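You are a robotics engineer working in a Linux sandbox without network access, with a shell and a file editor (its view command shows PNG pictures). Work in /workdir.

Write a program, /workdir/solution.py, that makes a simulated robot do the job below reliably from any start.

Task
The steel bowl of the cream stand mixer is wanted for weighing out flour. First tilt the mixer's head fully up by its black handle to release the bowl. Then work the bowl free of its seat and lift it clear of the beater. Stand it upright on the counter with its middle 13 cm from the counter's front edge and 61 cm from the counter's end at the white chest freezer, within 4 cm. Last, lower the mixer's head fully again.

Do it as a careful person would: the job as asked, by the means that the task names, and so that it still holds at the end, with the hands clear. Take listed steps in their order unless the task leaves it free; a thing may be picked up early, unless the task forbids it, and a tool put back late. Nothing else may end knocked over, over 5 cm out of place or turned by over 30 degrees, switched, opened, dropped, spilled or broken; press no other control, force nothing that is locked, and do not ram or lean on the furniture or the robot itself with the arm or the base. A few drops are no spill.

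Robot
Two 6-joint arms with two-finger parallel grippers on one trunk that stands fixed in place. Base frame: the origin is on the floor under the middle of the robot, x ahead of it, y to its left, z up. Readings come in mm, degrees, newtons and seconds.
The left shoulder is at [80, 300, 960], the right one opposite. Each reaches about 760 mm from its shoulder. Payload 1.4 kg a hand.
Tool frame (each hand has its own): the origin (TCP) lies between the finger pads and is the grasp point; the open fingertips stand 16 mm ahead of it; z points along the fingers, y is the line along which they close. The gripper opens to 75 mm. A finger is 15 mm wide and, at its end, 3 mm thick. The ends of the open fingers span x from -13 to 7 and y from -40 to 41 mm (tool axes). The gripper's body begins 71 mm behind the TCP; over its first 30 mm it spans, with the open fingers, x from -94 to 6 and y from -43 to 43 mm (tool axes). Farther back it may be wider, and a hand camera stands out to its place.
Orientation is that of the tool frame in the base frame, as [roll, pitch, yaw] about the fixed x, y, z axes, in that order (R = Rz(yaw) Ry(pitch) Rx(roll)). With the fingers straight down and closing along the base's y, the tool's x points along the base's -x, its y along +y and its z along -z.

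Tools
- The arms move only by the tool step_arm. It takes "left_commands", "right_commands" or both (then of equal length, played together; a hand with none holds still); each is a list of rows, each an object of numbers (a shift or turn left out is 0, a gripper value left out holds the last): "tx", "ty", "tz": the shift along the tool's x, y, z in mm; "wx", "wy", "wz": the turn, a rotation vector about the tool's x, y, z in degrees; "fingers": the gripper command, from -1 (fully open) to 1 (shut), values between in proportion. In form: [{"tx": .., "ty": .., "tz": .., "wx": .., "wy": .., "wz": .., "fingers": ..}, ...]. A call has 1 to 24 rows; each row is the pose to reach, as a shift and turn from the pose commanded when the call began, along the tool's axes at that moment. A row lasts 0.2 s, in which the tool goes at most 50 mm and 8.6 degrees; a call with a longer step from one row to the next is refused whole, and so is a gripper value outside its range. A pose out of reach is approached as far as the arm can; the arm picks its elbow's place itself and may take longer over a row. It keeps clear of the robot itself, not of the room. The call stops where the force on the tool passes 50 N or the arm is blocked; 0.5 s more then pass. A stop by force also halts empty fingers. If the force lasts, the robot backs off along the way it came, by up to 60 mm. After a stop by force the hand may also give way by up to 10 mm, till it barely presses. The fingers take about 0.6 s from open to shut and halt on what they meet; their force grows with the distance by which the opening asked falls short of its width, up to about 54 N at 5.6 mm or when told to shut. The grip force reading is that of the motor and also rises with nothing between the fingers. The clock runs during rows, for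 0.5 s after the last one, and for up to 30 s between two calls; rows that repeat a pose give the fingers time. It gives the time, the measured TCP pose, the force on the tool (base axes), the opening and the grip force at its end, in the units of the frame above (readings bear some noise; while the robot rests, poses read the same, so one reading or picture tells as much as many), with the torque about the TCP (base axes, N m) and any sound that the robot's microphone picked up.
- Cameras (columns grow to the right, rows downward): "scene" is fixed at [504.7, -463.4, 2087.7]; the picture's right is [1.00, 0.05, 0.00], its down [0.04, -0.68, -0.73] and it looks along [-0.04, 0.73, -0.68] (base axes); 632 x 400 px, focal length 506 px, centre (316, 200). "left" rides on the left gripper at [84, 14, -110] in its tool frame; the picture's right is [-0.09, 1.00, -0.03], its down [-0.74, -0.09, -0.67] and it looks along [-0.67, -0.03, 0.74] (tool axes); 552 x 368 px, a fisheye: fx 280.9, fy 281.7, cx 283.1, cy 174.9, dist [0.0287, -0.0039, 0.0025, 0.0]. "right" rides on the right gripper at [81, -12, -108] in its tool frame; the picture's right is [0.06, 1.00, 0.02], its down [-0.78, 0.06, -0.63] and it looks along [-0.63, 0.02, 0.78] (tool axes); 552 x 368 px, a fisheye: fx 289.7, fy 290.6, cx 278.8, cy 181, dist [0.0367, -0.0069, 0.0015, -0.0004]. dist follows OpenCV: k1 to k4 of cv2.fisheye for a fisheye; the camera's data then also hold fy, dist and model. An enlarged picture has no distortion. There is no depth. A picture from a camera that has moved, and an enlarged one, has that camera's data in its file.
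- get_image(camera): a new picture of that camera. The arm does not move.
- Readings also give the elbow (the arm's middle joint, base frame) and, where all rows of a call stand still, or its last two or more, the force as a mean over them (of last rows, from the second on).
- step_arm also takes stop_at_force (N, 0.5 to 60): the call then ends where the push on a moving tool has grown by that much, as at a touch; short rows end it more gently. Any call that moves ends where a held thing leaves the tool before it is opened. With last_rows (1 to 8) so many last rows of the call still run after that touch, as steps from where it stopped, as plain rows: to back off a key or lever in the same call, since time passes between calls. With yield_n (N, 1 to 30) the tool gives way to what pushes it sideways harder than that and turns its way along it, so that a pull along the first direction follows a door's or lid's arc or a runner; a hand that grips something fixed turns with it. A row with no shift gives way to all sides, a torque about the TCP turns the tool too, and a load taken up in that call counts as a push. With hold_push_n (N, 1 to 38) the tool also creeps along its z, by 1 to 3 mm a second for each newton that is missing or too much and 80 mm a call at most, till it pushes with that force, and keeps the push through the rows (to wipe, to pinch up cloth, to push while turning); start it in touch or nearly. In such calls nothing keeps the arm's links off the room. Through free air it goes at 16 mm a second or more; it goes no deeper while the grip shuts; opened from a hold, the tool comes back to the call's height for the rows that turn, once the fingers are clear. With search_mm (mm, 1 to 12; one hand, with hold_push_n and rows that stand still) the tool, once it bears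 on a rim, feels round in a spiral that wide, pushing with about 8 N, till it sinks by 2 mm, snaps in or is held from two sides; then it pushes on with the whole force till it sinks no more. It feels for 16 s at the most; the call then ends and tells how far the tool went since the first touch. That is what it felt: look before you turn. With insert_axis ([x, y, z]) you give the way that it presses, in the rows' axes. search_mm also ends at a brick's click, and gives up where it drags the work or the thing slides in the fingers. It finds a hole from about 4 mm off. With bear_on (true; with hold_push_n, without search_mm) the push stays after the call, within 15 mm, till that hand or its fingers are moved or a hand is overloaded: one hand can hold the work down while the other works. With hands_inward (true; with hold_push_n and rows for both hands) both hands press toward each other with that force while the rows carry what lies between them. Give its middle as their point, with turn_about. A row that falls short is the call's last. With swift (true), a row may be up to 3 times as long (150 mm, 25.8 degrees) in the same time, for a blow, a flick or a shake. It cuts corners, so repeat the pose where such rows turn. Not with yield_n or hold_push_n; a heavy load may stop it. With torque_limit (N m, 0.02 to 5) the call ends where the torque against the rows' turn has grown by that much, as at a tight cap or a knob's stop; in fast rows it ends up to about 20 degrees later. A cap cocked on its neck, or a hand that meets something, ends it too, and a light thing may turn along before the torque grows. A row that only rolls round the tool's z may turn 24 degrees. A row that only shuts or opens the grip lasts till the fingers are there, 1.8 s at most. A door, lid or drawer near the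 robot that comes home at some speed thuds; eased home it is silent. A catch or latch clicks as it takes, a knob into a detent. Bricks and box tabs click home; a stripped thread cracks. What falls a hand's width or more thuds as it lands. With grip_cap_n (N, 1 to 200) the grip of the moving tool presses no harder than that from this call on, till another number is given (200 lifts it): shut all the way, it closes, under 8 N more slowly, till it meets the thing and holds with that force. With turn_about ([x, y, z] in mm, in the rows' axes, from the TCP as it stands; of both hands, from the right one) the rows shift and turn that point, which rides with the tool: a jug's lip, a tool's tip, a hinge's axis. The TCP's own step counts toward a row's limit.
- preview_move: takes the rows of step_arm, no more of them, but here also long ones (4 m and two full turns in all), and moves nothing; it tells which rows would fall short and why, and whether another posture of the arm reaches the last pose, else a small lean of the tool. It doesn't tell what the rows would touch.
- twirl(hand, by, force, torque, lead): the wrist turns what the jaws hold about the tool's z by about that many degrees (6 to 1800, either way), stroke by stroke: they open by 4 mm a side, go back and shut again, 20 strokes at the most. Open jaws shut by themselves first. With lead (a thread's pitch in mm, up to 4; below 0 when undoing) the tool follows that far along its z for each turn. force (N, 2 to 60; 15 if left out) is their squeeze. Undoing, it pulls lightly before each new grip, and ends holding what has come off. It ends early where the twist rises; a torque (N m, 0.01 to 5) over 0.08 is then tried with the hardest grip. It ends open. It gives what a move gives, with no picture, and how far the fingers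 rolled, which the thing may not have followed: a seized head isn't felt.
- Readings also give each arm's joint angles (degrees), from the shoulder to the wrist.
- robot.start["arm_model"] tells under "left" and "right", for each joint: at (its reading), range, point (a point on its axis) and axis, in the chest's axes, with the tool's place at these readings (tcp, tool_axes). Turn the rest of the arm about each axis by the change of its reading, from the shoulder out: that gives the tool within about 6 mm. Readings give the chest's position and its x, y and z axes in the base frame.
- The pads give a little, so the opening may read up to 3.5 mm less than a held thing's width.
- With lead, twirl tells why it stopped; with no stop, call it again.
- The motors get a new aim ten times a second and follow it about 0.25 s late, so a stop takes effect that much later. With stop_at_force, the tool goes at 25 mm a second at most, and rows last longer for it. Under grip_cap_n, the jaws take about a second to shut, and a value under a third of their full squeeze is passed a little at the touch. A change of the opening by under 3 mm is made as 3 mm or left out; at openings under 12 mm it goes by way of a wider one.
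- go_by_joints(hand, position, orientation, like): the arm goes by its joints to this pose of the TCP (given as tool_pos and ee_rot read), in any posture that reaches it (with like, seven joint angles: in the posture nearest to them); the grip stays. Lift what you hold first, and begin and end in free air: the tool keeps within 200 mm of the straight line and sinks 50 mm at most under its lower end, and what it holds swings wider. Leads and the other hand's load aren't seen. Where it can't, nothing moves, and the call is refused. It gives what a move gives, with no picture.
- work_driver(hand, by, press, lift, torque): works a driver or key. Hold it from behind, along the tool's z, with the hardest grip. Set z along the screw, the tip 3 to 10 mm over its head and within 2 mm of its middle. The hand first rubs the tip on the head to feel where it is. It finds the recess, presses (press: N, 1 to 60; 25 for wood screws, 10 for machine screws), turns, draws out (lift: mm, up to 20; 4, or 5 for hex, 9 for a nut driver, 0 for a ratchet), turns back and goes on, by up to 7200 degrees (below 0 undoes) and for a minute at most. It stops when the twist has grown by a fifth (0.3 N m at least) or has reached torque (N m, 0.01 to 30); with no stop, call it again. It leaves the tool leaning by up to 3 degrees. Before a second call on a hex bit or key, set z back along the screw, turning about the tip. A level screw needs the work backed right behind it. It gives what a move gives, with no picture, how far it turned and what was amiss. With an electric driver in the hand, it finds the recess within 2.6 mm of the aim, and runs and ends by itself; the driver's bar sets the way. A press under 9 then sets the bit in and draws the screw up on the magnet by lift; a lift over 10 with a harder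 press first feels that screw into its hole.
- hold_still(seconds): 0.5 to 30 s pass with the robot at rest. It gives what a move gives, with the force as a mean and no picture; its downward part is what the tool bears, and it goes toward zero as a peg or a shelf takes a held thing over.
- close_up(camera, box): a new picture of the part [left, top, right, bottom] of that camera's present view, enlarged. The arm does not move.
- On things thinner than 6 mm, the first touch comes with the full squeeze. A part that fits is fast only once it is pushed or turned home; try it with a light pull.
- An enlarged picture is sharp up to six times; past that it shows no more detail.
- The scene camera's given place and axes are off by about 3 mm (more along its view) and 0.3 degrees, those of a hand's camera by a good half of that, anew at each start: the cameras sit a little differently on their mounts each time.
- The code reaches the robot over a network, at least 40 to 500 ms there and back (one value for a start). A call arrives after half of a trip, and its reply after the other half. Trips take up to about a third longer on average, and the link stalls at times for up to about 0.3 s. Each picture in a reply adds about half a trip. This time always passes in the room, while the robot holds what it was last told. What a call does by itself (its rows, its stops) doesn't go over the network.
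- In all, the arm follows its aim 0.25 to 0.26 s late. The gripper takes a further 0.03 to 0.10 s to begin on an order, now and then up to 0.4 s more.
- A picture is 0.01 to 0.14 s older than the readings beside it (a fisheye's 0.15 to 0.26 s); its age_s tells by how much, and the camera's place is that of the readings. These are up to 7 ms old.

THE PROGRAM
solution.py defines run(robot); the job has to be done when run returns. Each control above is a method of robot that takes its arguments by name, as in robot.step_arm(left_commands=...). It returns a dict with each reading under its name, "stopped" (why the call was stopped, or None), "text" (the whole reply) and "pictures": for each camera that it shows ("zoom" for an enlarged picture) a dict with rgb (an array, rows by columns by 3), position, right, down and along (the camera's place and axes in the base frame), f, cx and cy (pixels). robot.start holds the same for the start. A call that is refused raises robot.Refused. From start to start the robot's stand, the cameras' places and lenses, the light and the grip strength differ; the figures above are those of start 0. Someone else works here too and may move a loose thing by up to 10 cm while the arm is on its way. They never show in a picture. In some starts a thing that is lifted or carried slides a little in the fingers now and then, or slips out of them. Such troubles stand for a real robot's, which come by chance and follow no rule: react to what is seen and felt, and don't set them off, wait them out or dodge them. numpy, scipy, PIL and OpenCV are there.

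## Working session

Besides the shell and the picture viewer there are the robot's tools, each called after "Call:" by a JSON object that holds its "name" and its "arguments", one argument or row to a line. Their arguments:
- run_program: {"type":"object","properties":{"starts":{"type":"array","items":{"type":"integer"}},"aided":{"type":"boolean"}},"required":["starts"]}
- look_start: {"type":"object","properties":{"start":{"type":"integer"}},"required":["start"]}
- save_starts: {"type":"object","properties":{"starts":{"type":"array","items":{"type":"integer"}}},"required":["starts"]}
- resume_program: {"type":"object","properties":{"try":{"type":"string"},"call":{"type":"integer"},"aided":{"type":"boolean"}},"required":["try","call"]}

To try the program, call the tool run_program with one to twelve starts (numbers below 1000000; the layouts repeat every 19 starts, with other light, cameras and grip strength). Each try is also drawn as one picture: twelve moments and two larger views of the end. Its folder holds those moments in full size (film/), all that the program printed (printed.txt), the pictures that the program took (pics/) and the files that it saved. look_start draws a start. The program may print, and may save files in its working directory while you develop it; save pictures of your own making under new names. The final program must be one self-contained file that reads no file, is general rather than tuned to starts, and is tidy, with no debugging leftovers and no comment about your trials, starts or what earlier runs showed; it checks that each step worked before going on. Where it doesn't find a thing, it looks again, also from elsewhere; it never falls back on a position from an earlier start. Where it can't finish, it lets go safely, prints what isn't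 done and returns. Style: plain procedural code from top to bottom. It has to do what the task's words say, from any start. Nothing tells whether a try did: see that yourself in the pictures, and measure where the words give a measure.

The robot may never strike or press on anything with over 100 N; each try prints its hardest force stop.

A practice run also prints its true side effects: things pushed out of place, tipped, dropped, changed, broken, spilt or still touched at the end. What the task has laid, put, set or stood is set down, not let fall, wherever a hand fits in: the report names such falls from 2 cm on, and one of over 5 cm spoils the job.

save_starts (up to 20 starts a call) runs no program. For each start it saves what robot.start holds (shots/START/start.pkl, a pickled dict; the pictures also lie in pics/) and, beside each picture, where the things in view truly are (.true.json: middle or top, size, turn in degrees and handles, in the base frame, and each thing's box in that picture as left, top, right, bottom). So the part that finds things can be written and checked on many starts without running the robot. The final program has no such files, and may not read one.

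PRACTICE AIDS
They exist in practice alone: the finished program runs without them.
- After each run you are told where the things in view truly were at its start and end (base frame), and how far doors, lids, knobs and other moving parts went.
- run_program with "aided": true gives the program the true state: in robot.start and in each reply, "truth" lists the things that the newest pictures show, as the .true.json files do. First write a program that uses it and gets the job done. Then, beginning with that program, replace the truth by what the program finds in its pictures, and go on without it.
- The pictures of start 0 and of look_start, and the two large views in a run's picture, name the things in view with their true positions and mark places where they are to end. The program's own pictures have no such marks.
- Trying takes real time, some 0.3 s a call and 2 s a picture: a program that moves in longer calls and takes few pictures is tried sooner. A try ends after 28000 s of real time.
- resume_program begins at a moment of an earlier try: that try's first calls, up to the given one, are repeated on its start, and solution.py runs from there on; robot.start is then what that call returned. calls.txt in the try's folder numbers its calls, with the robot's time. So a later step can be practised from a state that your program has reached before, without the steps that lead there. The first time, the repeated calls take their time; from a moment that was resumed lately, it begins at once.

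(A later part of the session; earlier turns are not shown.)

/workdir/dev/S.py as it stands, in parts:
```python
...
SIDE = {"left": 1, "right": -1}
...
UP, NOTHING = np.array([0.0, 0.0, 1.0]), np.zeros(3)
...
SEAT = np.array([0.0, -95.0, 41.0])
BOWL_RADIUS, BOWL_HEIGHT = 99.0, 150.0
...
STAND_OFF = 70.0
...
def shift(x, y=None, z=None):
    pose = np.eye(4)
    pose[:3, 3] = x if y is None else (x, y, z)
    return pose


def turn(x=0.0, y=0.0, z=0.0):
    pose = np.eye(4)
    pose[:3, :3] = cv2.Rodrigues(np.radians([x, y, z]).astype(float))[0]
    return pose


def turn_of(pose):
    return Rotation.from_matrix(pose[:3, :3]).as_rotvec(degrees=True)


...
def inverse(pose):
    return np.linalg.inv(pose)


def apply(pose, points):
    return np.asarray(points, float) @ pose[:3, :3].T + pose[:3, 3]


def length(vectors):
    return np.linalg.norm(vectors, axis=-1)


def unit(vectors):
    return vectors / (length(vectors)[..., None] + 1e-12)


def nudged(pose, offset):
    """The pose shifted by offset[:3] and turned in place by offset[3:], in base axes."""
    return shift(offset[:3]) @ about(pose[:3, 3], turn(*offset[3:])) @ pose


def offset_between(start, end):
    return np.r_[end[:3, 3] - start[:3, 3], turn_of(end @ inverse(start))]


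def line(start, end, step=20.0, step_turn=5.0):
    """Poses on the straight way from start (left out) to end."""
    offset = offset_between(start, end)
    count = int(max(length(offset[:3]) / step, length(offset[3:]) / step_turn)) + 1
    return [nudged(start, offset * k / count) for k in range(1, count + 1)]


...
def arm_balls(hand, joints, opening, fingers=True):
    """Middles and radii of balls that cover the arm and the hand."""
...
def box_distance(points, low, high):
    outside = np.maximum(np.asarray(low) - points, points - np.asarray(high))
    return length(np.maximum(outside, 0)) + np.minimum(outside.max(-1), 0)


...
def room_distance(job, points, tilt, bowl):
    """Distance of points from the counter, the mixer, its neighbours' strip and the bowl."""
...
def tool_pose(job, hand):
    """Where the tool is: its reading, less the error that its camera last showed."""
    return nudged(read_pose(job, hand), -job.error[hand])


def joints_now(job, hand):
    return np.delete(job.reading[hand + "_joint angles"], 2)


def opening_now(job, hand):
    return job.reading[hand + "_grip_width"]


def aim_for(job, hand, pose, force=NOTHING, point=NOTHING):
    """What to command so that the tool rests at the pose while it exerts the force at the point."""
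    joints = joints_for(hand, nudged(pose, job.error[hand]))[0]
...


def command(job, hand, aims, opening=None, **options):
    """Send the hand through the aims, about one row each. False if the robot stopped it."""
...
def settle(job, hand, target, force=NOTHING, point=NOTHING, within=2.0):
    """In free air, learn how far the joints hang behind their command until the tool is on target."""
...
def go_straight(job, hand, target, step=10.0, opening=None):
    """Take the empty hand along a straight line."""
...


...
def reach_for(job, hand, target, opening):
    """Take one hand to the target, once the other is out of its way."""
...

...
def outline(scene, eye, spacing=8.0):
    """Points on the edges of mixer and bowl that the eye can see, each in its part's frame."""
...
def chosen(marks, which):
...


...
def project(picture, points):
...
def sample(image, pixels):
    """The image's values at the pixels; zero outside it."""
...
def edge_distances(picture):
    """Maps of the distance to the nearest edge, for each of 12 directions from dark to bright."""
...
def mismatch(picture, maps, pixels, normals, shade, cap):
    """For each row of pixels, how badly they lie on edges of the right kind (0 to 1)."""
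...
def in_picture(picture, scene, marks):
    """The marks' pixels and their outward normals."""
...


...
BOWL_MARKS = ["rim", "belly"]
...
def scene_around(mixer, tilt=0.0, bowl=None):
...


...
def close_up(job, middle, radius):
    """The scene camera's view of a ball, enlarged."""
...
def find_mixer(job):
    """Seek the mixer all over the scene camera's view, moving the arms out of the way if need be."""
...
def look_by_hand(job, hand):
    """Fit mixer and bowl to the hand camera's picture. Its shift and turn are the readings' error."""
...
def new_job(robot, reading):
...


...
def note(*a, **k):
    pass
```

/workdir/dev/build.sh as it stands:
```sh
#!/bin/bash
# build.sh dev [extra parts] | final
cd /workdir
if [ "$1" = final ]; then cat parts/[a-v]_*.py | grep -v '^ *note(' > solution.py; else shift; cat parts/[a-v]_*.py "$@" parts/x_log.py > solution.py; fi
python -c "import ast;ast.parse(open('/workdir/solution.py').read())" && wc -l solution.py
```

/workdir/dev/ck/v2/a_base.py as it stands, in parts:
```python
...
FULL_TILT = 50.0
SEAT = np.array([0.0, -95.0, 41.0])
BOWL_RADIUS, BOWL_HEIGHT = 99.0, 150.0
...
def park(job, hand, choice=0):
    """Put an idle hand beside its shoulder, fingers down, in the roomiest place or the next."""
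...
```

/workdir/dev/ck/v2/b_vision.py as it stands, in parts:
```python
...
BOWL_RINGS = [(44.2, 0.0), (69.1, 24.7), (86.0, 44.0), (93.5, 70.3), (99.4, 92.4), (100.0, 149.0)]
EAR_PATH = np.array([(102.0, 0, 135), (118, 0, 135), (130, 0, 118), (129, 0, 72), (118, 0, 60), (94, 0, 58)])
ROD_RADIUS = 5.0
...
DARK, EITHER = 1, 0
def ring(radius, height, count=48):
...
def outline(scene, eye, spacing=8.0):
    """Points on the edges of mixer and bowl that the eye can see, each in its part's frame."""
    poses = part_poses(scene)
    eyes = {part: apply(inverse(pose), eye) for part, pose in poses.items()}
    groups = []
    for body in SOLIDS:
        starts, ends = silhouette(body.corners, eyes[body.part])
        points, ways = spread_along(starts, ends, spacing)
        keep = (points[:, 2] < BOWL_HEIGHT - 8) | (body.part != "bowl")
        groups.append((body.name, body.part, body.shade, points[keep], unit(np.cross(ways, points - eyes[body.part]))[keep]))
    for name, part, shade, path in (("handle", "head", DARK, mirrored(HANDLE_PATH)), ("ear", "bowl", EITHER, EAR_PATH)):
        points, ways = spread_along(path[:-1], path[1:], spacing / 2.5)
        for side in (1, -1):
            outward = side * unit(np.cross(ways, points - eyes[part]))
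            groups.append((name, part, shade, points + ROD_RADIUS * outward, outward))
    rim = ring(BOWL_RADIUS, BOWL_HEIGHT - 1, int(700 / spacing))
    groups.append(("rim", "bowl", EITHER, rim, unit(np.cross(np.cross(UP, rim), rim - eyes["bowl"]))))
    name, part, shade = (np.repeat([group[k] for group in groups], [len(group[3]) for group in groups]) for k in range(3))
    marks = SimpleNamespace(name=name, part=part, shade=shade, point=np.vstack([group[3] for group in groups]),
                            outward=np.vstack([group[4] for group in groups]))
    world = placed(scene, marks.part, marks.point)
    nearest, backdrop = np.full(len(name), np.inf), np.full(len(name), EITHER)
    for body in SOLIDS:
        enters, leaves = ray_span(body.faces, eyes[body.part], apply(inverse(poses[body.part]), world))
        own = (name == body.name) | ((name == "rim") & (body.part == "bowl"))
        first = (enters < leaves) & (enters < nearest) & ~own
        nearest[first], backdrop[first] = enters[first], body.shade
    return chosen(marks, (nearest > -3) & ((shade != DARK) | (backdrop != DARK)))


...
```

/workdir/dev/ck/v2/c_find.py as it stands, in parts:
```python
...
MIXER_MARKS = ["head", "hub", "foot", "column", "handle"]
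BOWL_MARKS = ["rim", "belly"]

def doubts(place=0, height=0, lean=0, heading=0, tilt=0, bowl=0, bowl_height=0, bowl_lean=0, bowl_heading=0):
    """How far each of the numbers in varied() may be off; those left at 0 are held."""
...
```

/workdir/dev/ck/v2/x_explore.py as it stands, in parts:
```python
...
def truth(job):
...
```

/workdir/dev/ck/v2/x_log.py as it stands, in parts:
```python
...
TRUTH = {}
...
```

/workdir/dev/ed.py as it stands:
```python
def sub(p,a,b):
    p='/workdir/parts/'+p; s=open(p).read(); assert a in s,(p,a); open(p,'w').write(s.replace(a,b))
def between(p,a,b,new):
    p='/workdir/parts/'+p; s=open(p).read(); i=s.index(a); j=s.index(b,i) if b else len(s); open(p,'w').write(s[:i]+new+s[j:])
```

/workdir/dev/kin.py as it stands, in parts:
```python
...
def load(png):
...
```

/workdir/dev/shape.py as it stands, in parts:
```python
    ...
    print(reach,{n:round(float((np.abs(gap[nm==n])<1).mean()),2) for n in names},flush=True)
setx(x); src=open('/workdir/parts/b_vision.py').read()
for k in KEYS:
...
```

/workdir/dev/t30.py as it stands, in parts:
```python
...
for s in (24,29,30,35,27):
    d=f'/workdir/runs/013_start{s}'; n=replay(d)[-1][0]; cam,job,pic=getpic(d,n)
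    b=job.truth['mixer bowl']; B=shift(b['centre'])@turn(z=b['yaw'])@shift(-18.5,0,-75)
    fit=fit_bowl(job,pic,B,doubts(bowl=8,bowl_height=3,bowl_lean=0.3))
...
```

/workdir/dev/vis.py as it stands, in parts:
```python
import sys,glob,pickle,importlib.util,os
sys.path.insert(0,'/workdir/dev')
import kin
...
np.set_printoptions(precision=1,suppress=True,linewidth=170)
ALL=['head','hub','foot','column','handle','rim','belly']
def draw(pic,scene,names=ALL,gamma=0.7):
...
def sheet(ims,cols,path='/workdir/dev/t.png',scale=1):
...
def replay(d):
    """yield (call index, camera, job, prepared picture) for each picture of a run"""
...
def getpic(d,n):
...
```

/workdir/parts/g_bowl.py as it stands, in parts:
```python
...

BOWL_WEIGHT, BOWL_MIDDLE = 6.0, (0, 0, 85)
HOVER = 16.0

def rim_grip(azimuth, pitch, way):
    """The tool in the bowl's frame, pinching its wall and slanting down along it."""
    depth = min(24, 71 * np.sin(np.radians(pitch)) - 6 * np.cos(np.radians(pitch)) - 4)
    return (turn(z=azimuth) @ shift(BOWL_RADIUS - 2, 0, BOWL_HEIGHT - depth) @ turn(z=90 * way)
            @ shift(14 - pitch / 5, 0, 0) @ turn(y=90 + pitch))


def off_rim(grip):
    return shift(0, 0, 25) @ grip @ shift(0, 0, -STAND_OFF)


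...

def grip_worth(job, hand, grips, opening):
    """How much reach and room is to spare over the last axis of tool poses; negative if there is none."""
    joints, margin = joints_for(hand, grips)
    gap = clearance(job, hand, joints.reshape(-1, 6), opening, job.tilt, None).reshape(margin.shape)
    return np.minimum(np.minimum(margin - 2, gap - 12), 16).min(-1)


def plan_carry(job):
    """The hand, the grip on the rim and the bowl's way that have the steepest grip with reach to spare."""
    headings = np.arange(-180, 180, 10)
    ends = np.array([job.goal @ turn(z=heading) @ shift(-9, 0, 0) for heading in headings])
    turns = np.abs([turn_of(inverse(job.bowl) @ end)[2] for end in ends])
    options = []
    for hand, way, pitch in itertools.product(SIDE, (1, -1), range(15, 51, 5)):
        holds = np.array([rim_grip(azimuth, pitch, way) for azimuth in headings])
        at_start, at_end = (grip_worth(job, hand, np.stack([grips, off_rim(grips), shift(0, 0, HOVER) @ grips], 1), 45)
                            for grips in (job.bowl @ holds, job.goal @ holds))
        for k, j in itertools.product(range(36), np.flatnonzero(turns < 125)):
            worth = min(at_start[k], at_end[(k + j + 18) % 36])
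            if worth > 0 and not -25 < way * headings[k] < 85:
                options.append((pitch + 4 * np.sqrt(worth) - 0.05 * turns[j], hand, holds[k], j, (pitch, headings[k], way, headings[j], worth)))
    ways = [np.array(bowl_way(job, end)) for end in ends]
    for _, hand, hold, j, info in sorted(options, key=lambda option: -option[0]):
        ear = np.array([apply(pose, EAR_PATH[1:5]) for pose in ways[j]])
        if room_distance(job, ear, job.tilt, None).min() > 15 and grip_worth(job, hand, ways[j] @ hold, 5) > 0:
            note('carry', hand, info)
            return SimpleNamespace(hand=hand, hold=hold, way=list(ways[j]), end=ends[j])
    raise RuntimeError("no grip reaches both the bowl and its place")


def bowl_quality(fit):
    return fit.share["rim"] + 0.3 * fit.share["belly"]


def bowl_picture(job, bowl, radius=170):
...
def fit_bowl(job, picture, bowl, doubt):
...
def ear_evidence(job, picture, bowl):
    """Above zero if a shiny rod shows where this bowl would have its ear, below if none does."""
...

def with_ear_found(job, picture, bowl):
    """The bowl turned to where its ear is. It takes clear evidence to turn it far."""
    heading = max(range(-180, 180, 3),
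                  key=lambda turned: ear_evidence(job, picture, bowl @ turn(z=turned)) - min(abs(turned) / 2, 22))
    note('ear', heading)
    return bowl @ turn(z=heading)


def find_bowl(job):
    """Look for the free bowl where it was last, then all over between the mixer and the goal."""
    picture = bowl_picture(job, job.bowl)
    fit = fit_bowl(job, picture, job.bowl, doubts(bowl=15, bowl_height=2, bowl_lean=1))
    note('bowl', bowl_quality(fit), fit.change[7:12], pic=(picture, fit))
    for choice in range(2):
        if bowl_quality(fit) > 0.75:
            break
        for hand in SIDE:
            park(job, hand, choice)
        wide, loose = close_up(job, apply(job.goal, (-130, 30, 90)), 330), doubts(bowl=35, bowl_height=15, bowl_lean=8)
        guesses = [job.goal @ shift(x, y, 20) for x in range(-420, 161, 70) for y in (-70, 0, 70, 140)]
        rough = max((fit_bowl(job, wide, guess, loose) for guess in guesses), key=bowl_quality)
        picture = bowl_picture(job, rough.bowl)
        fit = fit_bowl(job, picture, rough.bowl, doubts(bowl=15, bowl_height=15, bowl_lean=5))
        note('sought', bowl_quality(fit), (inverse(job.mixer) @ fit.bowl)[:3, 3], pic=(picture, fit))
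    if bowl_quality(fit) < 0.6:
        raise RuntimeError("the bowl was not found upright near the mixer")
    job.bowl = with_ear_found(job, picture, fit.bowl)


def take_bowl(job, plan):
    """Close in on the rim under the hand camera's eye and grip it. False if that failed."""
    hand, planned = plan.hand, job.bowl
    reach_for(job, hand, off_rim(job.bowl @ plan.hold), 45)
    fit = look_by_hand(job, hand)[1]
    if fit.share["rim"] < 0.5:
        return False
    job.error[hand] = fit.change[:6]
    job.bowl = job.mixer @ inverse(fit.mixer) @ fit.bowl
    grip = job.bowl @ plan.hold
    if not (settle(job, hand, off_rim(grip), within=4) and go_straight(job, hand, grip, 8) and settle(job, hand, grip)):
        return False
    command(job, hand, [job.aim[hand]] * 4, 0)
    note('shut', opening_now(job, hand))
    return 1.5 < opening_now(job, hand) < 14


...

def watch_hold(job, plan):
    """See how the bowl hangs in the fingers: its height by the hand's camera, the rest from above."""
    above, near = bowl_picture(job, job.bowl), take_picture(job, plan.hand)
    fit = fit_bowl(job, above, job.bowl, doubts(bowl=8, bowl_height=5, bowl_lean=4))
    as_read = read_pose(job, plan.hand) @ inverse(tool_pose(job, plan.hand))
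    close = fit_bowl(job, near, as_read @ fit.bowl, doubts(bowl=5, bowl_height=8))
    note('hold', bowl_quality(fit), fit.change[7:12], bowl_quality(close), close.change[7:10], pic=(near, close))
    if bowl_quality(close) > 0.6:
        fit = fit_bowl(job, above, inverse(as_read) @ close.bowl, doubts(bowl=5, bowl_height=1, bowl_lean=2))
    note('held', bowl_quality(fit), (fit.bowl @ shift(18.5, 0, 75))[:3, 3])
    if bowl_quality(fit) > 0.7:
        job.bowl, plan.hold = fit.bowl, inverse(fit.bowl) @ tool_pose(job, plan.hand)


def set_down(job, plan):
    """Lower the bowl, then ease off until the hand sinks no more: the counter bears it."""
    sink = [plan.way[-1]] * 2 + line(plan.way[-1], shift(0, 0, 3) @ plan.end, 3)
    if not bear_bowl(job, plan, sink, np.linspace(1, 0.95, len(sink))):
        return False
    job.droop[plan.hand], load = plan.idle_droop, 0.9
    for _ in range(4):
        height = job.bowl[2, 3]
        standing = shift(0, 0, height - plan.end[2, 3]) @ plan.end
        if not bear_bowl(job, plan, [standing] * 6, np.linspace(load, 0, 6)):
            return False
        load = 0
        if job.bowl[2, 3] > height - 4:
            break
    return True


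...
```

```bash
cd /workdir/dev && cat > /tmp/e.py <<'E'
import sys; sys.path.insert(0,'/workdir/dev')
from ed import *
sub('b_vision.py','''    groups.append(("rim", "bowl", EITHER, rim, unit(np.cross(np.cross(UP, rim), rim - eyes["bowl"]))))
''','''    floor = ring(*BOWL_FLOOR, int(320 / spacing))
    to_eye = eyes["bowl"] - floor
    at_rim = floor + to_eye * (BOWL_HEIGHT - BOWL_FLOOR[1]) / np.maximum(to_eye[:, 2:], 1)
    for name, points in (("rim", rim), ("floor", floor[length(at_rim[:, :2]) < BOWL_RADIUS - 4])):
        groups.append((name, "bowl", EITHER, points, unit(np.cross(np.cross(UP, points), points - eyes["bowl"]))))
''')
sub('b_vision.py','''        own = (name == body.name) | ((name == "rim") & (body.part == "bowl"))
''','''        own = (name == body.name) | ((name == "floor") & (body.part == "bowl"))
''')
sub('b_vision.py','''EAR_PATH =''','''BOWL_FLOOR = (45.5, 12.0)
EAR_PATH =''')
sub('c_find.py','BOWL_MARKS = ["rim", "belly"]','BOWL_MARKS = ["rim", "belly", "floor"]')
between('g_bowl.py','BOWL_WEIGHT, BOWL_MIDDLE','def rim_grip','''BOWL_WEIGHT, BOWL_MIDDLE = 6.0, np.array([0.0, 0.0, 85.0])
BOWL_SKIN = np.vstack([ring(np.interp(z, *np.transpose(BOWL_RINGS)[::-1]), z, 24) for z in range(0, 151, 5)])
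HOVER = 14.0


''')
between('g_bowl.py','def off_rim','def grip_worth','''def off_rim(hold):
    return shift(0, 0, 25) @ hold @ shift(0, 0, -STAND_OFF)


def lean_of(bowl):
    return np.degrees(np.arccos(np.clip(bowl[2, 2], -1, 1)))


def resting(job, bowl, room=0.0):
    """The bowl raised or lowered onto the counter, or onto the mixer's foot with this much room round it."""
    skin = apply(inverse(job.mixer) @ bowl, BOWL_SKIN)
    over_foot = box_distance(skin[:, :2], (-127, -175), (127, 175)) < room
    return shift(0, 0, (SEAT[2] * over_foot - skin[:, 2]).max()) @ bowl


def bowl_way(job, end):
    """Poses of the bowl just above its support: set upright, then toward the front, then along the counter."""
    upright = nudged(job.bowl, np.r_[NOTHING, lean_of(job.bowl) * unit(np.cross(job.bowl[:3, 2], UP))])
    poses = [inverse(job.goal) @ pose for pose in line(upright, end, 12, 4)]
    first, last = (inverse(job.goal) @ upright)[1, 3], poses[-1][1, 3]
    for k, pose in enumerate(poses, 1):
        pose[1, 3] = np.interp(k / len(poses), (0, 0.4, 0.85, 1), (first, min(first, last - 8), last - 8, last))
    poses = line(job.bowl, upright, 12, 4) + [job.goal @ pose for pose in poses]
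    return [shift(0, 0, HOVER) @ resting(job, pose, 10) for pose in poses]


''')
between('g_bowl.py','def plan_carry','def bowl_quality','''def plan_carry(job):
    """The hand, the grip on the rim and the bowl's way that have the steepest grip with reach to spare."""
    headings = np.arange(-180, 180, 10)
    ends = [job.goal @ turn(z=heading) @ shift(-9, 0, 0) for heading in headings]
    turns = np.abs([turn_of(end @ inverse(job.bowl))[2] for end in ends])
    ear_doubt = min(lean_of(job.bowl), 30)
    options = []
    for hand, way, pitch in itertools.product(SIDE, (1, -1), range(15, 51, 5)):
        holds = np.array([rim_grip(azimuth, pitch, way) for azimuth in headings])
        stations = np.stack([holds, off_rim(holds), shift(0, 0, HOVER) @ holds], 1)
        at_start, at_end = (grip_worth(job, hand, bowl @ stations, 45) for bowl in (job.bowl, job.goal))
        for k, j in itertools.product(range(36), np.flatnonzero(turns < 125)):
            worth = min(at_start[k], at_end[(k + j + 18) % 36])
            if worth > 0 and abs(way * headings[k] - 30) > 55 + ear_doubt:
                options.append((pitch + 4 * np.sqrt(worth) - 0.05 * turns[j], hand, holds[k], j))
    ways = [np.array(bowl_way(job, end)) for end in ends]
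    ear_gaps = [min(room_distance(job, apply(pose, EAR_PATH[1:5]), job.tilt, None).min() + lean_of(pose) for pose in way)
                for way in ways]
    for _, hand, hold, j in sorted(options, key=lambda option: -option[0]):
        if ear_gaps[j] > 15 and grip_worth(job, hand, ways[j] @ hold, 5) > 0:
            note('carry', hand, [np.degrees(np.arcsin(-hold[2, 2])), np.degrees(np.arctan2(hold[1, 3], hold[0, 3])), np.sign(np.cross(hold[:3, 3], hold[:3, 2])[2]), headings[j], grip_worth(job, hand, ways[j] @ hold, 5)])
            return SimpleNamespace(hand=hand, hold=hold, way=list(ways[j]), end=ends[j])
    raise RuntimeError("no grip reaches both the bowl and its place")


''')
sub('g_bowl.py','''fit.share["rim"] + 0.3 * fit.share["belly"]''','''fit.share["rim"] + 0.3 * (fit.share["belly"] + fit.share["floor"])''')
E
python /tmp/e.py; sed -i "s/'rim','belly'\]/'rim','belly','floor']/" vis.py
cat > t31.py <<'E'
from vis import *
import time
ims=[]
runs=[f'/workdir/runs/013_start{s}' for s in (20,37,40,23,24,27,29,30,33,35,36)]
for d in ['/workdir/runs/012_start21']+runs:
    R=replay(d); n=[61,62] if '21' in d[-2:] else [R[-2][0],R[-1][0]]
    cam,job,wide=getpic(d,n[0]); cam,job,pic=getpic(d,n[1]); b=job.truth['mixer bowl']
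    t=time.time()
    guesses=[job.goal@shift(x,y,10) for x in range(-420,231,70) for y in (-110,-50,10,80,150)]
    rough=max((fit_bowl(job,wide,g,doubts(bowl=35,bowl_height=15,bowl_lean=8)) for g in guesses),key=bowl_quality)
    mid=apply(rough.bowl,BOWL_MIDDLE); t1=time.time()-t
    G=[(0,0)]+[(lean,h) for lean in (22,44,72) for h in range(0,360,30)]
    fits=[fit_bowl(job,pic,resting(job,shift(mid)@turn(z=h)@turn(y=lean)@shift(-BOWL_MIDDLE),-10),doubts(bowl=20,bowl_height=8,bowl_lean=6)) for lean,h in G]
    o=np.argsort([-bowl_quality(f) for f in fits]); best=fits[o[0]]
    other=[f for f in fits if f.bowl[:3,2]@best.bowl[:3,2]<np.cos(np.radians(12))]; o2=max(other,key=bowl_quality)
    print(d[-7:],'true',b['tilt'],'rough %.2f'%bowl_quality(rough),mid-b['centre'],'best %.2f lean %.0f'%(bowl_quality(best),lean_of(best.bowl)),apply(best.bowl,(0,0,75))-b['centre'],'n',len(fits)-len(other),'second %.2f lean %.0f'%(bowl_quality(o2),lean_of(o2.bowl)),'t %.1f %.1f'%(t1,time.time()-t))
    ims.append(draw(pic,best))
sheet(ims[:6],3)
E
python t31.py
```

```text
start21 true 43 rough 1.30 [ 8.9 -9.  14.5] best 1.58 lean 43 [10.5 15.   8.5] n 4 second 1.09 lean 21 t 5.9 10.4
start20 true 43 rough 0.73 [247.3 117.6  42.9] best 0.75 lean 48 [209.2 145.7  41.2] n 1 second 0.70 lean 43 t 5.8 10.0
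start37 true 44 rough 0.91 [14.  47.5 41.8] best 1.47 lean 43 [15.3 -2.8 -2.7] n 6 second 0.96 lean 53 t 5.9 10.2
start40 true 43 rough 1.10 [ 247.5 -187.5   44. ] best 0.43 lean 41 [ 201.2 -207.3    1.2] n 1 second 0.33 lean 46 t 5.7 9.8
start23 true 0 rough 1.30 [-10.3   6.5   0.5] best 1.33 lean 1 [-9.7  5.6 -8.3] n 12 second 1.16 lean 79 t 5.7 9.8
start24 true 0 rough 1.40 [-5.  16.5 -2.9] best 1.39 lean 1 [ -5.1  14.7 -10.1] n 10 second 0.89 lean 31 t 6.1 10.3
start27 true 0 rough 1.41 [-1.  31.  -1.7] best 1.44 lean 0 [-3.4 25.7 -2.6] n 10 second 0.82 lean 31 t 6.0 10.4
start29 true 0 rough 1.49 [17.3 21.3  6.8] best 1.58 lean 1 [18.  22.5 -9. ] n 14 second 0.95 lean 29 t 6.1 10.5
start30 true 0 rough 1.18 [13.5  7.8 12.4] best 1.14 lean 2 [22.5 11.3 -6. ] n 9 second 0.94 lean 69 t 5.8 10.1
start33 true 0 rough 1.27 [-8.6 17.5 -1.5] best 1.26 lean 1 [ -9.8  17.6 -10.3] n 13 second 1.08 lean 69 t 5.7 9.8
start35 true 0 rough 1.47 [16.5 24.1  8.6] best 1.47 lean 1 [17.  25.3 -2.8] n 10 second 1.05 lean 75 t 5.9 10.3
start36 true 0 rough 1.50 [-8.4 11.5  1.8] best 1.52 lean 1 [-7.6 11.3 -9.4] n 9 second 0.84 lean 39 t 6.1 10.5
```

```bash
cd /workdir/dev && cat > /tmp/e.py <<'E'
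import sys; sys.path.insert(0,'/workdir/dev')
from ed import *
between('g_bowl.py','def find_bowl','def take_bowl','''def bowl_in_place(job, within):
    """Look from above for the upright bowl where it should be. False if it is not there."""
    picture = bowl_picture(job, job.bowl)
    fit = fit_bowl(job, picture, job.bowl, doubts(bowl=15, bowl_height=2, bowl_lean=1))
    note('bowl', bowl_quality(fit), fit.change[7:12], pic=(picture, fit))
    if bowl_quality(fit) < 0.8 or length(fit.change[7:10]) > within:
        return False
    job.bowl = with_ear_found(job, picture, fit.bowl)
    return True


def bowl_guesses(job, picture, count=14):
    """Try the bowl's outline, upright and tipped every way, all over the counter's front; keep the best."""
    maps, guesses = edge_distances(picture), []
    spots = np.array(list(itertools.product(range(-520, 301, 10), range(-140, 161, 10), [0])))
    places = apply(job.goal, spots)
    over_foot = box_distance(apply(inverse(job.mixer), places)[:, :2], -FOOT_SIZE, FOOT_SIZE) < 0
    grid = places - job.goal[:3, 3] + SEAT[2] * over_foot[:, None] * UP
    for lean, heading in [(0, 0), *itertools.product((22, 44, 72), range(0, 360, 15))]:
        scene = scene_around(job.mixer, job.tilt, resting(job, job.goal @ turn(z=heading) @ turn(y=lean)))
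        marks = outline(scene, picture["position"], 16.0)
        marks = chosen(marks, np.isin(marks.name, BOWL_MARKS))
        pixels = project(picture, apply(scene.bowl, marks.point) + grid[:, None])
        cost = mismatch(picture, maps, pixels, in_picture(picture, scene, marks)[1], marks.shade, 8)
        guesses += [(cost[k], shift(grid[k]) @ scene.bowl) for k in np.argsort(cost)[:3]]
    return [bowl for _, bowl in sorted(guesses, key=lambda guess: guess[0])[:count]]


def find_bowl(job):
    """Seek the bowl, which may have fallen over, with the arms out of the way."""
    for choice in range(3):
        for hand in SIDE:
            park(job, hand, choice)
        wide = close_up(job, apply(job.goal, (-110, 20, 90)), 380)
        rough = max((fit_bowl(job, wide, guess, doubts(bowl=10, bowl_height=4, bowl_lean=4))
                     for guess in bowl_guesses(job, wide)), key=lambda fit: bowl_quality(fit) - lean_of(fit.bowl) / 500)
        picture = bowl_picture(job, rough.bowl)
        fit = fit_bowl(job, picture, rough.bowl, doubts(bowl=6, bowl_height=3, bowl_lean=2))
        note('sought', bowl_quality(fit), (inverse(job.mixer) @ fit.bowl)[:3, 3], lean_of(fit.bowl), pic=(picture, fit))
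        if bowl_quality(fit) > 1 - 0.1 * choice:
            job.bowl = with_ear_found(job, picture, fit.bowl)
            return
    raise RuntimeError("the bowl was not found on the counter")


''')
sub('g_bowl.py','box_distance(skin[:, :2], (-127, -175), (127, 175))','box_distance(skin[:, :2], -FOOT_SIZE, FOOT_SIZE)')
sub('a_base.py','SEAT = np','FOOT_SIZE = np.array([127.0, 175.0])\nSEAT = np')
E
python /tmp/e.py
cat > t31.py <<'E'
from vis import *
import time
ims=[]
runs=[f'/workdir/runs/013_start{s}' for s in (20,37,40,22,23,24,27,29,30,33,35,36)]
for d in ['/workdir/runs/012_start21']+runs:
    R=replay(d); n=[61,62] if '21' in d[-2:] else [R[-2][0],R[-1][0]]
    cam,job,wide=getpic(d,n[0]); cam,job,pic=getpic(d,n[1]); b=job.truth['mixer bowl']
    t=time.time()
    G=bowl_guesses(job,wide); t1=time.time()-t
    fits=[fit_bowl(job,wide,g,doubts(bowl=10,bowl_height=4,bowl_lean=4)) for g in G]
    rough=max(fits,key=lambda fit: bowl_quality(fit) - lean_of(fit.bowl) / 500)
    best=fit_bowl(job,pic,rough.bowl,doubts(bowl=6,bowl_height=3,bowl_lean=2))
    same=[f.bowl[:3,2]@best.bowl[:3,2]>np.cos(np.radians(12)) and length(f.bowl[:3,3]-best.bowl[:3,3])<20 for f in fits]; o2=max([bowl_quality(f) for f,s in zip(fits,same) if not s],default=0)
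    B=with_ear_found(job,pic,best.bowl)
    print(d[-7:],'true',b['tilt'],'rough %.2f'%bowl_quality(rough),'best %.2f lean %.0f'%(bowl_quality(best),lean_of(best.bowl)),apply(B,(18.5,0,75))-b['centre'],apply(B,(130,0,97))-b['handles'][0],''.join('.x'[int(s)] for s in same),'second %.2f'%o2,'t %.1f %.1f'%(t1,time.time()-t))
    ims.append(draw(pic,scene_around(job.mixer,job.tilt,B),ALL+['ear']))
sheet(ims[:6],3)
E
python t31.py
```

```text
start21 true 43 rough 1.55 best 1.58 lean 43 [ 1.3  3.9 -4.2] [ 1.5  6.  -5. ] xxx..xx.....x. second 1.05 t 0.8 2.7
start20 true 43 rough 1.28 best 1.28 lean 44 [-17.1  10.  -10. ] [-76.   48.9 -20.2] x.x.x.....xx.. second 1.07 t 0.8 2.6
start37 true 44 rough 1.37 best 1.40 lean 44 [-0.9 -2.3 -8.6] [  0.4  -3.5 -11.3] xxx......x.x.. second 0.84 t 0.8 2.7
start40 true 43 rough 1.21 best 1.23 lean 44 [-13.3  -0.8  -3.8] [-62.6  -0.8 -15.3] xx.x.......... second 1.04 t 0.8 2.6
start22 true 43 rough 0.93 best 0.00 lean 77 [367.1 336.2 911.7] [459.1 440.5 858.2] .x....x.x..... second 0.49 t 0.9 2.5
start23 true 0 rough 1.30 best 1.30 lean 1 [ 4.7 -4.5 -9.2] [  3.2  -6.7 -12.4] xx..x......... second 0.94 t 0.7 2.5
start24 true 0 rough 1.38 best 1.39 lean 1 [  2.4  -2.1 -10.3] [  1.6  -2.1 -13.9] x...xxxx.x.... second 0.98 t 0.8 2.8
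start27 true 0 rough 1.41 best 1.45 lean 0 [ 0.1  8.4 -3.8] [ 2.9  8.5 -6.4] x.x..xxxx..... second 0.98 t 0.9 2.9
start29 true 0 rough 1.54 best 1.57 lean 1 [ 4.2  7.9 -4.6] [ 5.9  6.8 -7. ] xxx.x....xxx.. second 0.88 t 0.8 2.8
start30 true 0 rough 0.88 best 0.83 lean 75 [ 6.6 -8.3 25.4] [113.3  -7.6  82.8] ..........x... second 0.74 t 0.8 2.5
start33 true 0 rough 1.27 best 1.24 lean 1 [  2.5   3.2 -10.8] [ -0.9   0.2 -13.1] .xx...x....... second 1.12 t 0.8 2.5
start35 true 0 rough 1.47 best 1.45 lean 1 [ 6.8 10.  -3.2] [ 4.8 12.1 -7.4] xxx....x...x.. second 0.93 t 0.8 2.6
start36 true 0 rough 1.47 best 1.49 lean 1 [ 8.   1.  -9.4] [  6.7   0.6 -10.9] xx.....xx..... second 0.91 t 0.8 2.7
```

```bash
cd /workdir/dev && sed -i 's/sheet(ims\[:6\],3)/sheet([ims[k] for k in (0,1,2,3,9,10)],3)/' t31.py && python t31.py >/dev/null
```

```text
(no output)
```

View /workdir/dev/t.png

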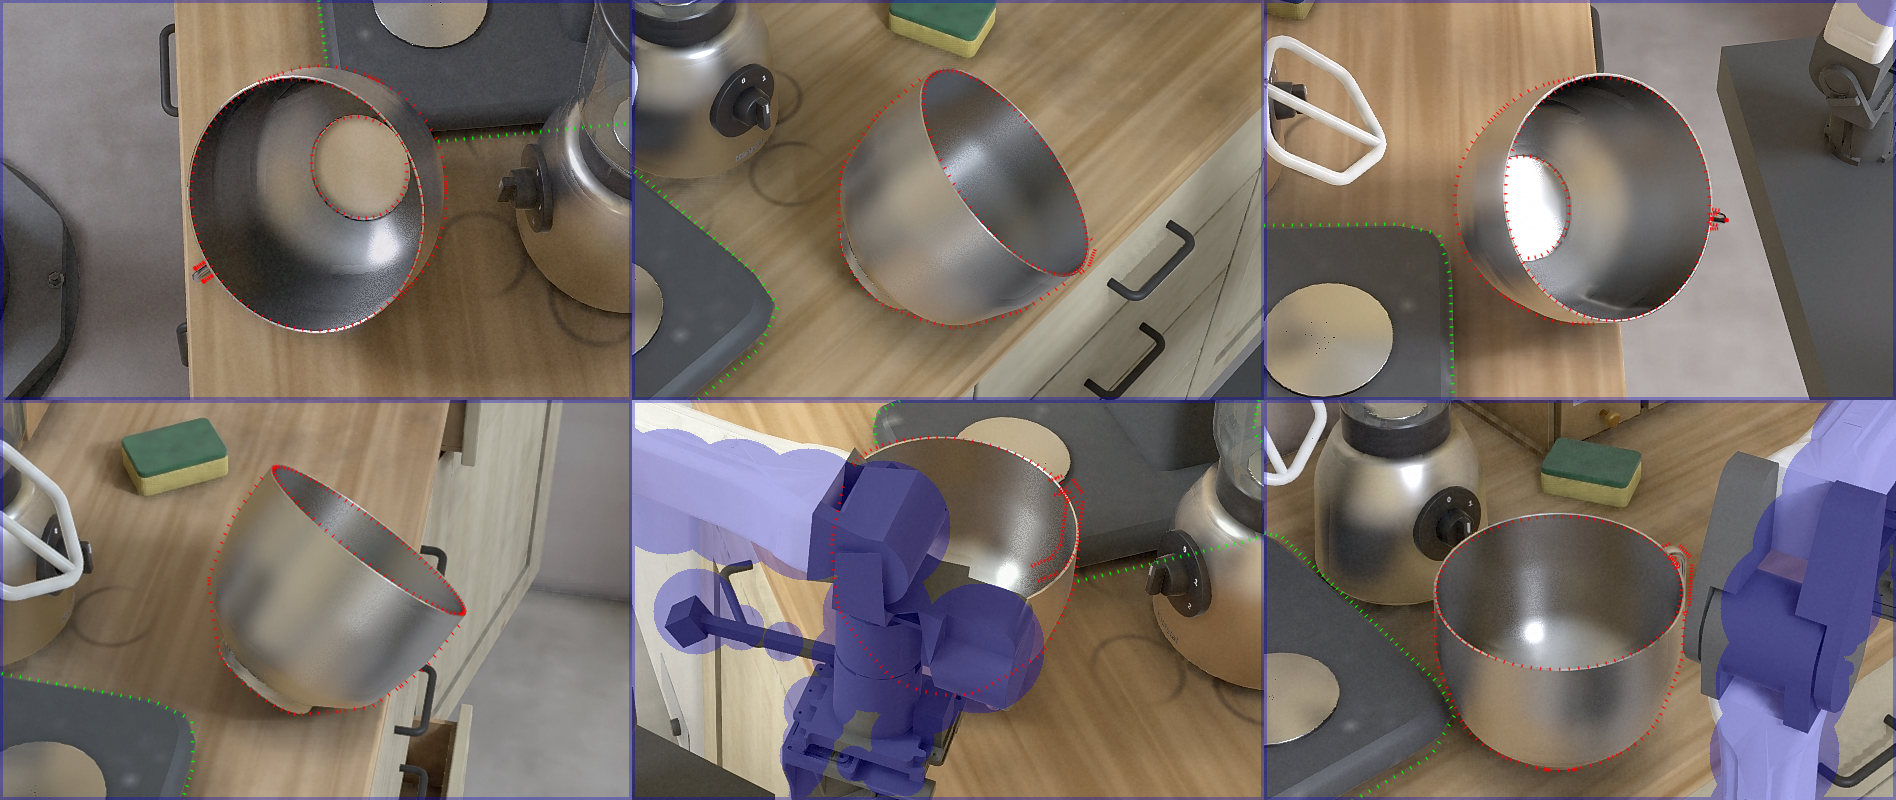

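```bash
cd /workdir/dev && cat > t32.py <<'E'
from vis import *
d=sys.argv[1]
L=pickle.load(open(d+'/log.pkl','rb')); last=None
for i,(n,k,r,j) in enumerate(L):
    T={t['name']:t for t in r.get('truth') or []}
    b=T.get('stand mixer beater',{}).get('now')
    if n=='step_arm' and i>int(sys.argv[2]):
        job=SimpleNamespace(reading=r,**j); h=[a for a in k if 'commands' in a][0].split('_')[0]
        m,rad=arm_balls(h,joints_now(job,h),opening_now(job,h)); dist=room_distance(job,m[0],job.tilt,None)-rad
        print(i+1,h,len(k[h+'_commands']),b,apply(inverse(job.mixer),r[h+'_tool_pos']),'gap %.0f ball %d'%(dist.min(),dist.argmin()),apply(inverse(job.mixer),m[0][dist.argmin()]))
print(job.error)
E
python t32.py ../runs/013_start35 44
```

```text
46 right 24 0.0 [  -5.4 -113.5  486.2] gap 51 ball 11 [ 10.3 -95.5 472. ]
47 right 24 0.0 [  28.5 -169.3  346.6] gap 37 ball 11 [  47.8 -149.4  344.3]
48 right 7 0.0 [ -23.  -193.   261.5] gap 28 ball 5 [  -5.  -156.8  358.2]
50 right 2 0.0 [ -38.4 -184.6  240.5] gap 16 ball 9 [ -10.4 -153.   339.2]
51 right 2 0.0 [ -35.4 -184.9  243. ] gap 16 ball 9 [  -6.5 -152.8  340.9]
52 right 2 0.0 [ -30.5 -188.   253.8] gap 22 ball 5 [ -14.9 -151.3  351.5]
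53 right 12 -8.6 [ -58.5 -152.5  184.6] gap 1 ball 9 [ -26.5 -123.3  281.8]
54 right 2 -8.6 [ -61.3 -154.4  171.6] gap 12 ball 9 [ -30.6 -123.5  269.4]
55 right 4 -8.6 [ -60.9 -154.3  170.1] gap 14 ball 16 [ -38.1 -140.   284.7]
56 right 9 -8.6 [ -62.  -157.6  180.6] gap 15 ball 16 [ -39.7 -143.3  295.5]
57 right 2 -8.6 [ -64.1 -157.2  186.7] gap 17 ball 16 [ -41.5 -144.3  301.4]
58 right 15 -8.6 [  83.2 -249.6  187.9] gap 115 ball 5 [  81.  -226.3  285.7]
59 right 2 -8.6 [  84.9 -254.7  186.6] gap 120 ball 5 [  83.1 -231.2  284.1]
60 right 6 -8.6 [  85.4 -241.7  204. ] gap 116 ball 5 [  87.3 -225.9  304. ]
61 right 3 -8.6 [  85.3 -242.7  204.4] gap 116 ball 5 [  97.4 -219.3  305.6]
62 right 9 -8.6 [ 115.4 -282.4  276.1] gap 130 ball 35 [ 202.2 -578.8  172.2]
63 right 24 -8.6 [ 326.2 -308.2  190.8] gap 134 ball 35 [ 201.3 -554.1  176.2]
64 right 9 None [ 340.9 -405.5  143.2] gap 125 ball 11 [ 359.3 -419.1  132.3]
{'left': array([0., 0., 0., 0., 0., 0.]), 'right': array([-2.6, -6.9,  4. ,  0.6, -2.1, -2.2])}
```

```bash
cd /workdir/dev && cat t16.py; cat > /tmp/e.py <<'E'
import sys; sys.path.insert(0,'/workdir/dev')
from ed import *
between('g_bowl.py','def with_ear_found','def bowl_guesses','''def find_ear(job):
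    """Turn the bowl's frame to where its ear is. It takes clear evidence to turn it far."""
    picture = bowl_picture(job, job.bowl)
    heading = max(range(-180, 180, 3),
                  key=lambda by: ear_evidence(job, picture, job.bowl @ turn(z=by)) - min(abs(by) / 2, 22))
    note('ear', heading)
    job.bowl = job.bowl @ turn(z=heading)


def bowl_in_place(job, within):
    """Look from above for the bowl where it should be. False if it is not there."""
    picture = bowl_picture(job, job.bowl)
    fit = fit_bowl(job, picture, job.bowl, doubts(bowl=15, bowl_height=2, bowl_lean=1))
    note('bowl', bowl_quality(fit), fit.change[7:12], pic=(picture, fit))
    if bowl_quality(fit) < 0.8 or length(fit.change[7:10]) > within:
        return False
    job.bowl = fit.bowl
    return True


''')
sub('g_bowl.py','''        if bowl_quality(fit) > 1 - 0.1 * choice:
            job.bowl = with_ear_found(job, picture, fit.bowl)
''','''        in_view = sample(picture["free"], project(picture, apply(fit.bowl, BOWL_SKIN))).mean()
        if bowl_quality(fit) > 0.95 and in_view > 0.75 - 0.15 * choice:
            job.bowl = fit.bowl
''')
between('g_bowl.py','def take_bowl','def watch_hold','''def holds_bowl(job, plan):
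    return 1.5 < opening_now(job, plan.hand) < 14


def take_bowl(job, plan):
    """Close in on the rim under the hand camera's eye and grip it. False if that failed."""
    hand = plan.hand
    reach_for(job, hand, job.bowl @ off_rim(plan.hold), RIM_OPENING)
    if not bowl_in_place(job, 10):
        return False
    fit = look_by_hand(job, hand)[1]
    if fit.share["rim"] < 0.5:
        return False
    job.error[hand] = fit.change[:6]
    job.bowl = job.mixer @ inverse(fit.mixer) @ fit.bowl
    grip = job.bowl @ plan.hold
    if not (settle(job, hand, job.bowl @ off_rim(plan.hold), within=4)
            and go_straight(job, hand, grip, 8) and settle(job, hand, grip)):
        return False
    command(job, hand, [job.aim[hand]] * 4, 0)
    note('shut', opening_now(job, hand))
    return holds_bowl(job, plan)


def bear_bowl(job, plan, bowls, loads=(1, 1)):
    """Move the held bowl through the poses, bearing these shares of its weight. False if that failed."""
    hand, middle = plan.hand, apply(inverse(plan.hold), BOWL_MIDDLE)
    aims = [aim_for(job, hand, bowl @ plan.hold, load * BOWL_WEIGHT * UP, middle)
            for bowl, load in zip(bowls, np.linspace(*loads, len(bowls)))]
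    went = command(job, hand, aims + aims[-1:]) and holds_bowl(job, plan)
    if went and loads == (1, 1):
        settle(job, hand, bowls[-1] @ plan.hold, BOWL_WEIGHT * UP, middle, 3)
    job.bowl = tool_pose(job, hand) @ inverse(plan.hold)
    note('bear', offset_between(bowls[-1], job.bowl), job.droop[plan.hand], opening_now(job, plan.hand), job.reading["stopped"])
    return went and not job.reading["stopped"] and holds_bowl(job, plan)


''')
between('g_bowl.py','def set_down',None,'''def set_down(job, plan, place):
    """Lower the bowl, then ease off until the hand sinks no more: its support bears it."""
    above = shift(0, 0, HOVER) @ place
    if not bear_bowl(job, plan, [above] * 2 + line(above, shift(0, 0, 3) @ place, 3), (1, 0.95)):
        return False
    job.droop[plan.hand] = plan.idle_droop
    for load in (0.9, 0, 0, 0):
        height = job.bowl[2, 3]
        if not bear_bowl(job, plan, [shift(0, 0, height - place[2, 3]) @ place] * 6, (load, 0)):
            return False
        if job.bowl[2, 3] > height - 4:
            break
    job.bowl = place
    return True


def carry_bowl(job, plan):
    """Work the bowl free, carry it low to the goal and stand it there. Put it back if it is held up."""
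    start, plan.idle_droop = job.bowl, job.droop[plan.hand]
    going = (bear_bowl(job, plan, [start @ turn(z=twist) for twist in (0, 3, 3, -3, -3, 0)], (0.2, 0.9))
             and bear_bowl(job, plan, line(start, plan.way[0], 4)))
    for leg in np.array_split(plan.way, 1 + len(plan.way) // 16):
        if going:
            watch_hold(job, plan)
            going = bear_bowl(job, plan, [leg[0], *leg])
    if going:
        watch_hold(job, plan)
        return set_down(job, plan, plan.end)
    if holds_bowl(job, plan):
        reached = np.argmin([length(offset_between(pose, job.bowl)) for pose in plan.way])
        bear_bowl(job, plan, plan.way[reached::-1])
        set_down(job, plan, start)
    job.droop[plan.hand] = plan.idle_droop
    return False


def leave_bowl(job, plan):
    here = tool_pose(job, plan.hand)
    if length(offset_between(here, job.bowl @ plan.hold)[:3]) < STAND_OFF - 10:
        command(job, plan.hand, [aim_for(job, plan.hand, here)] * 3, RIM_OPENING)
        go_straight(job, plan.hand, here @ inverse(plan.hold) @ off_rim(plan.hold))


def bowl_miss(job):
    """How far the bowl is from standing upright at the goal."""
    local = inverse(job.goal) @ job.bowl
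    standing = lean_of(local) < 6 and abs(local[2, 3]) < 15
    return length(apply(local, (9, 0, 0))[:2]) if standing else np.inf


def move_bowl(job, within=16):
    placed = True
    for _ in range(7):
        if not (placed and bowl_in_place(job, 45)):
            find_bowl(job)
        note('miss', bowl_miss(job))
        if bowl_miss(job) < within:
            return
        find_ear(job)
        plan = plan_carry(job)
        placed = take_bowl(job, plan) and carry_bowl(job, plan)
        leave_bowl(job, plan)
        within = min(within + 3, 32)
    raise RuntimeError("the bowl does not stand at its place")
''')
sub('g_bowl.py','HOVER = 14.0','HOVER, RIM_OPENING = 14.0, 40.0')
sub('g_bowl.py','''        stations = np.stack([holds, off_rim(holds), shift(0, 0, HOVER) @ holds], 1)
        at_start, at_end = (grip_worth(job, hand, bowl @ stations, 45)''','''        stations = np.stack([holds, off_rim(holds, 0.5), off_rim(holds), shift(0, 0, HOVER) @ holds], 1)
        at_start, at_end = (grip_worth(job, hand, bowl @ stations, RIM_OPENING)''')
sub('g_bowl.py','''def off_rim(hold):
    return shift(0, 0, 25) @ hold @ shift(0, 0, -STAND_OFF)''','''def off_rim(hold, part=1.0):
    return shift(0, 0, 25 * part) @ hold @ shift(0, 0, -STAND_OFF * part)''')
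sub('g_bowl.py','gap - 12','gap - 22')
E
python /tmp/e.py
cat > t16.py <<'E'
from vis import *
import time
def mk(s):
    d=sorted(glob.glob(f'/workdir/runs/01[0-3]_start{s}')+glob.glob(f'/workdir/runs/009_start{s}'))[-1]
    L=pickle.load(open(d+'/log.pkl','rb')); n=[int(l.split()[0]) for l in open(d+'/notes.txt') if l.split()[1]=='carry'][0]
    r=[x[2] for x in L[:n] if x[0]=='step_arm'][-1]
    return SimpleNamespace(reading=r,**L[n][3])
if __name__=='__main__':
    for s in range(1,20):
        job=mk(s); S.note=lambda tag,*a,**k: print(s,a[0],np.array(a[1]),end=' ')
        t=time.time(); p=plan_carry(job); print(len(p.way),'%.1f'%(time.time()-t))
E
python t16.py
```

```text
from vis import *
import time
S.note=lambda *a,**k: print(*a,end=' ')
for s in range(19):
    o,yaw=kin.layout(s); M=shift(o)@turn(z=yaw); job=SimpleNamespace(mixer=M,bowl=M@shift(5,-105,41),tilt=50,goal=M@shift(295,-185,0))
    t=time.time(); print(s,end=' ')
    try: p=plan_carry(job)
    except RuntimeError as e: print(e,end='')
    print(f'{time.time()-t:.1f}')
1 left [ 50.  -37.6   1.  -30.   16. ] 27 0.4
2 left [  25.  -124.7    1.    40.    16. ] 26 0.4
3 right [ 40.  -26.5   1.    0.   11.9] 26 0.4
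4 left [ 35.  -55.9   1.  -20.   16. ] 26 0.4
5 left [  35.  -154.1   -1.   -20.     9.7] 27 0.4
6 left [ 40.  -26.5   1.  -20.   13. ] 26 0.4
7 left [  50.  -142.4   -1.   -10.    15. ] 29 0.4
8 left [ 30.  -25.3   1.  -20.    6. ] 26 0.4
9 left [ 40.  -36.5   1.  -40.    8.6] 26 0.4
10 right [ 35.  174.1   1.  160.    7.2] 28 0.4
11 right [  50.  -122.4   -1.   -20.    13. ] 25 0.4
12 left [  30.  -164.7   -1.     0.     9.1] 27 0.4
13 left [ 35.  -25.9   1.    0.    7. ] 27 0.4
14 left [ 35.  -25.9   1.    0.   10.1] 27 0.4
15 left [ 50.  -37.6   1.  -10.   16. ] 26 0.4
16 right [ 35.  -25.9   1.    0.    7.9] 26 0.4
17 left [ 35.  -75.9   1.    0.   14.9] 26 0.4
18 right [ 30.  -25.3   1.    0.   15.3] 26 0.4
19 left [  30.  -164.7   -1.   -10.    10.3] 29 0.4
```

```bash
cd /workdir && grep -n -E "above|carry" runs/012_start15/notes.txt | cut -c1-90; cat > parts/x_grip.py <<'E'


def grip2(azimuth, pitch, way, depth, fwd):
    return (turn(z=azimuth) @ shift(BOWL_RADIUS - 2, 0, BOWL_HEIGHT - depth) @ turn(z=90 * way)
            @ shift(fwd, 0, 0) @ turn(y=90 + pitch))
def run(robot):
    job = new_job(robot, robot.start)
    find_mixer(job)
    job.goal = job.mixer @ shift(300, -180, 0)
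    for pitch, depth, fwd in ((25, 20.6, 9), (35, 24, 7), (50, 24, 4), (50, 36, 4), (38, 33, 7), (25, 13, 5), (35, 16, 4), (50, 16, 2)):
        if not bowl_in_place(job, 45): find_bowl(job)
        job.bowl = shift(job.bowl[:3, 3] - job.mixer[:3, 3]) @ job.mixer
        plan = SimpleNamespace(hand='left', hold=grip2(-45, pitch, 1, depth, fwd))
        if not take_bowl(job, plan):
            print('no take'); leave_bowl(job, plan); continue
        start, plan.idle_droop = job.bowl, job.droop['left']
        home = job.mixer @ shift(0, -95, 41)
        bear_bowl(job, plan, [start @ turn(z=twist) for twist in (0, 3, 3, -3, -3, 0)], (0.2, 0.9))
        bear_bowl(job, plan, line(start, shift(0, 0, 20) @ home, 4))
        out = []; t0 = TRUTH['mixer bowl']['tilt']; c0 = np.array(TRUTH['mixer bowl']['centre'])
        for cap in (200, 42, 35, 30, 25, 21, 17, 14, 11):
            command(job, 'left', [shift(0, 0, 6) @ job.aim['left'], job.aim['left']] + [job.aim['left']] * 6, 0, grip_cap_n=cap)
            b = TRUTH['mixer bowl']
            out.append('%.0fN %.1f t%d' % (job.reading['left_finger_force'], opening_now(job, 'left'), b['tilt']))
            if abs(b['tilt'] - t0) > 5 or length(b['centre'] - c0) > 12: break
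        print(pitch, depth, ' | '.join(out))
        set_down(job, plan, home)
        command(job, 'left', [job.aim['left']], grip_cap_n=200)
        leave_bowl(job, plan)
E
dev/build.sh dev parts/x_grip.py; sed -n 36,42p runs/012_start15/calls.txt
```

```text
9:14 above 2.37 1.78 0.43 || head -0.0 bowl [482, 552, 1002] 0
31:42 above 2.59 3.6 50.0 || head 50.0 bowl [482, 552, 1002] 0
34:43 carry left [50.0 -40.0 1.00 -10.0 15.4] || head 50.0 bowl [482, 552, 1002] 0
52:72 above 2.57 2.29 50.1 || head 50.0 bowl [632, 300, 962] 0
76:102 above 2.51 0.71 0.98 || head -0.0 bowl [632, 300, 962] 0
1313 solution.py
36 75.2 s step_arm
37 76.5 s step_arm
38 77.7 s step_arm
39 79.2 s step_arm
40 80.4 s step_arm
41 82.6 s step_arm
42 82.8 s close_up
```

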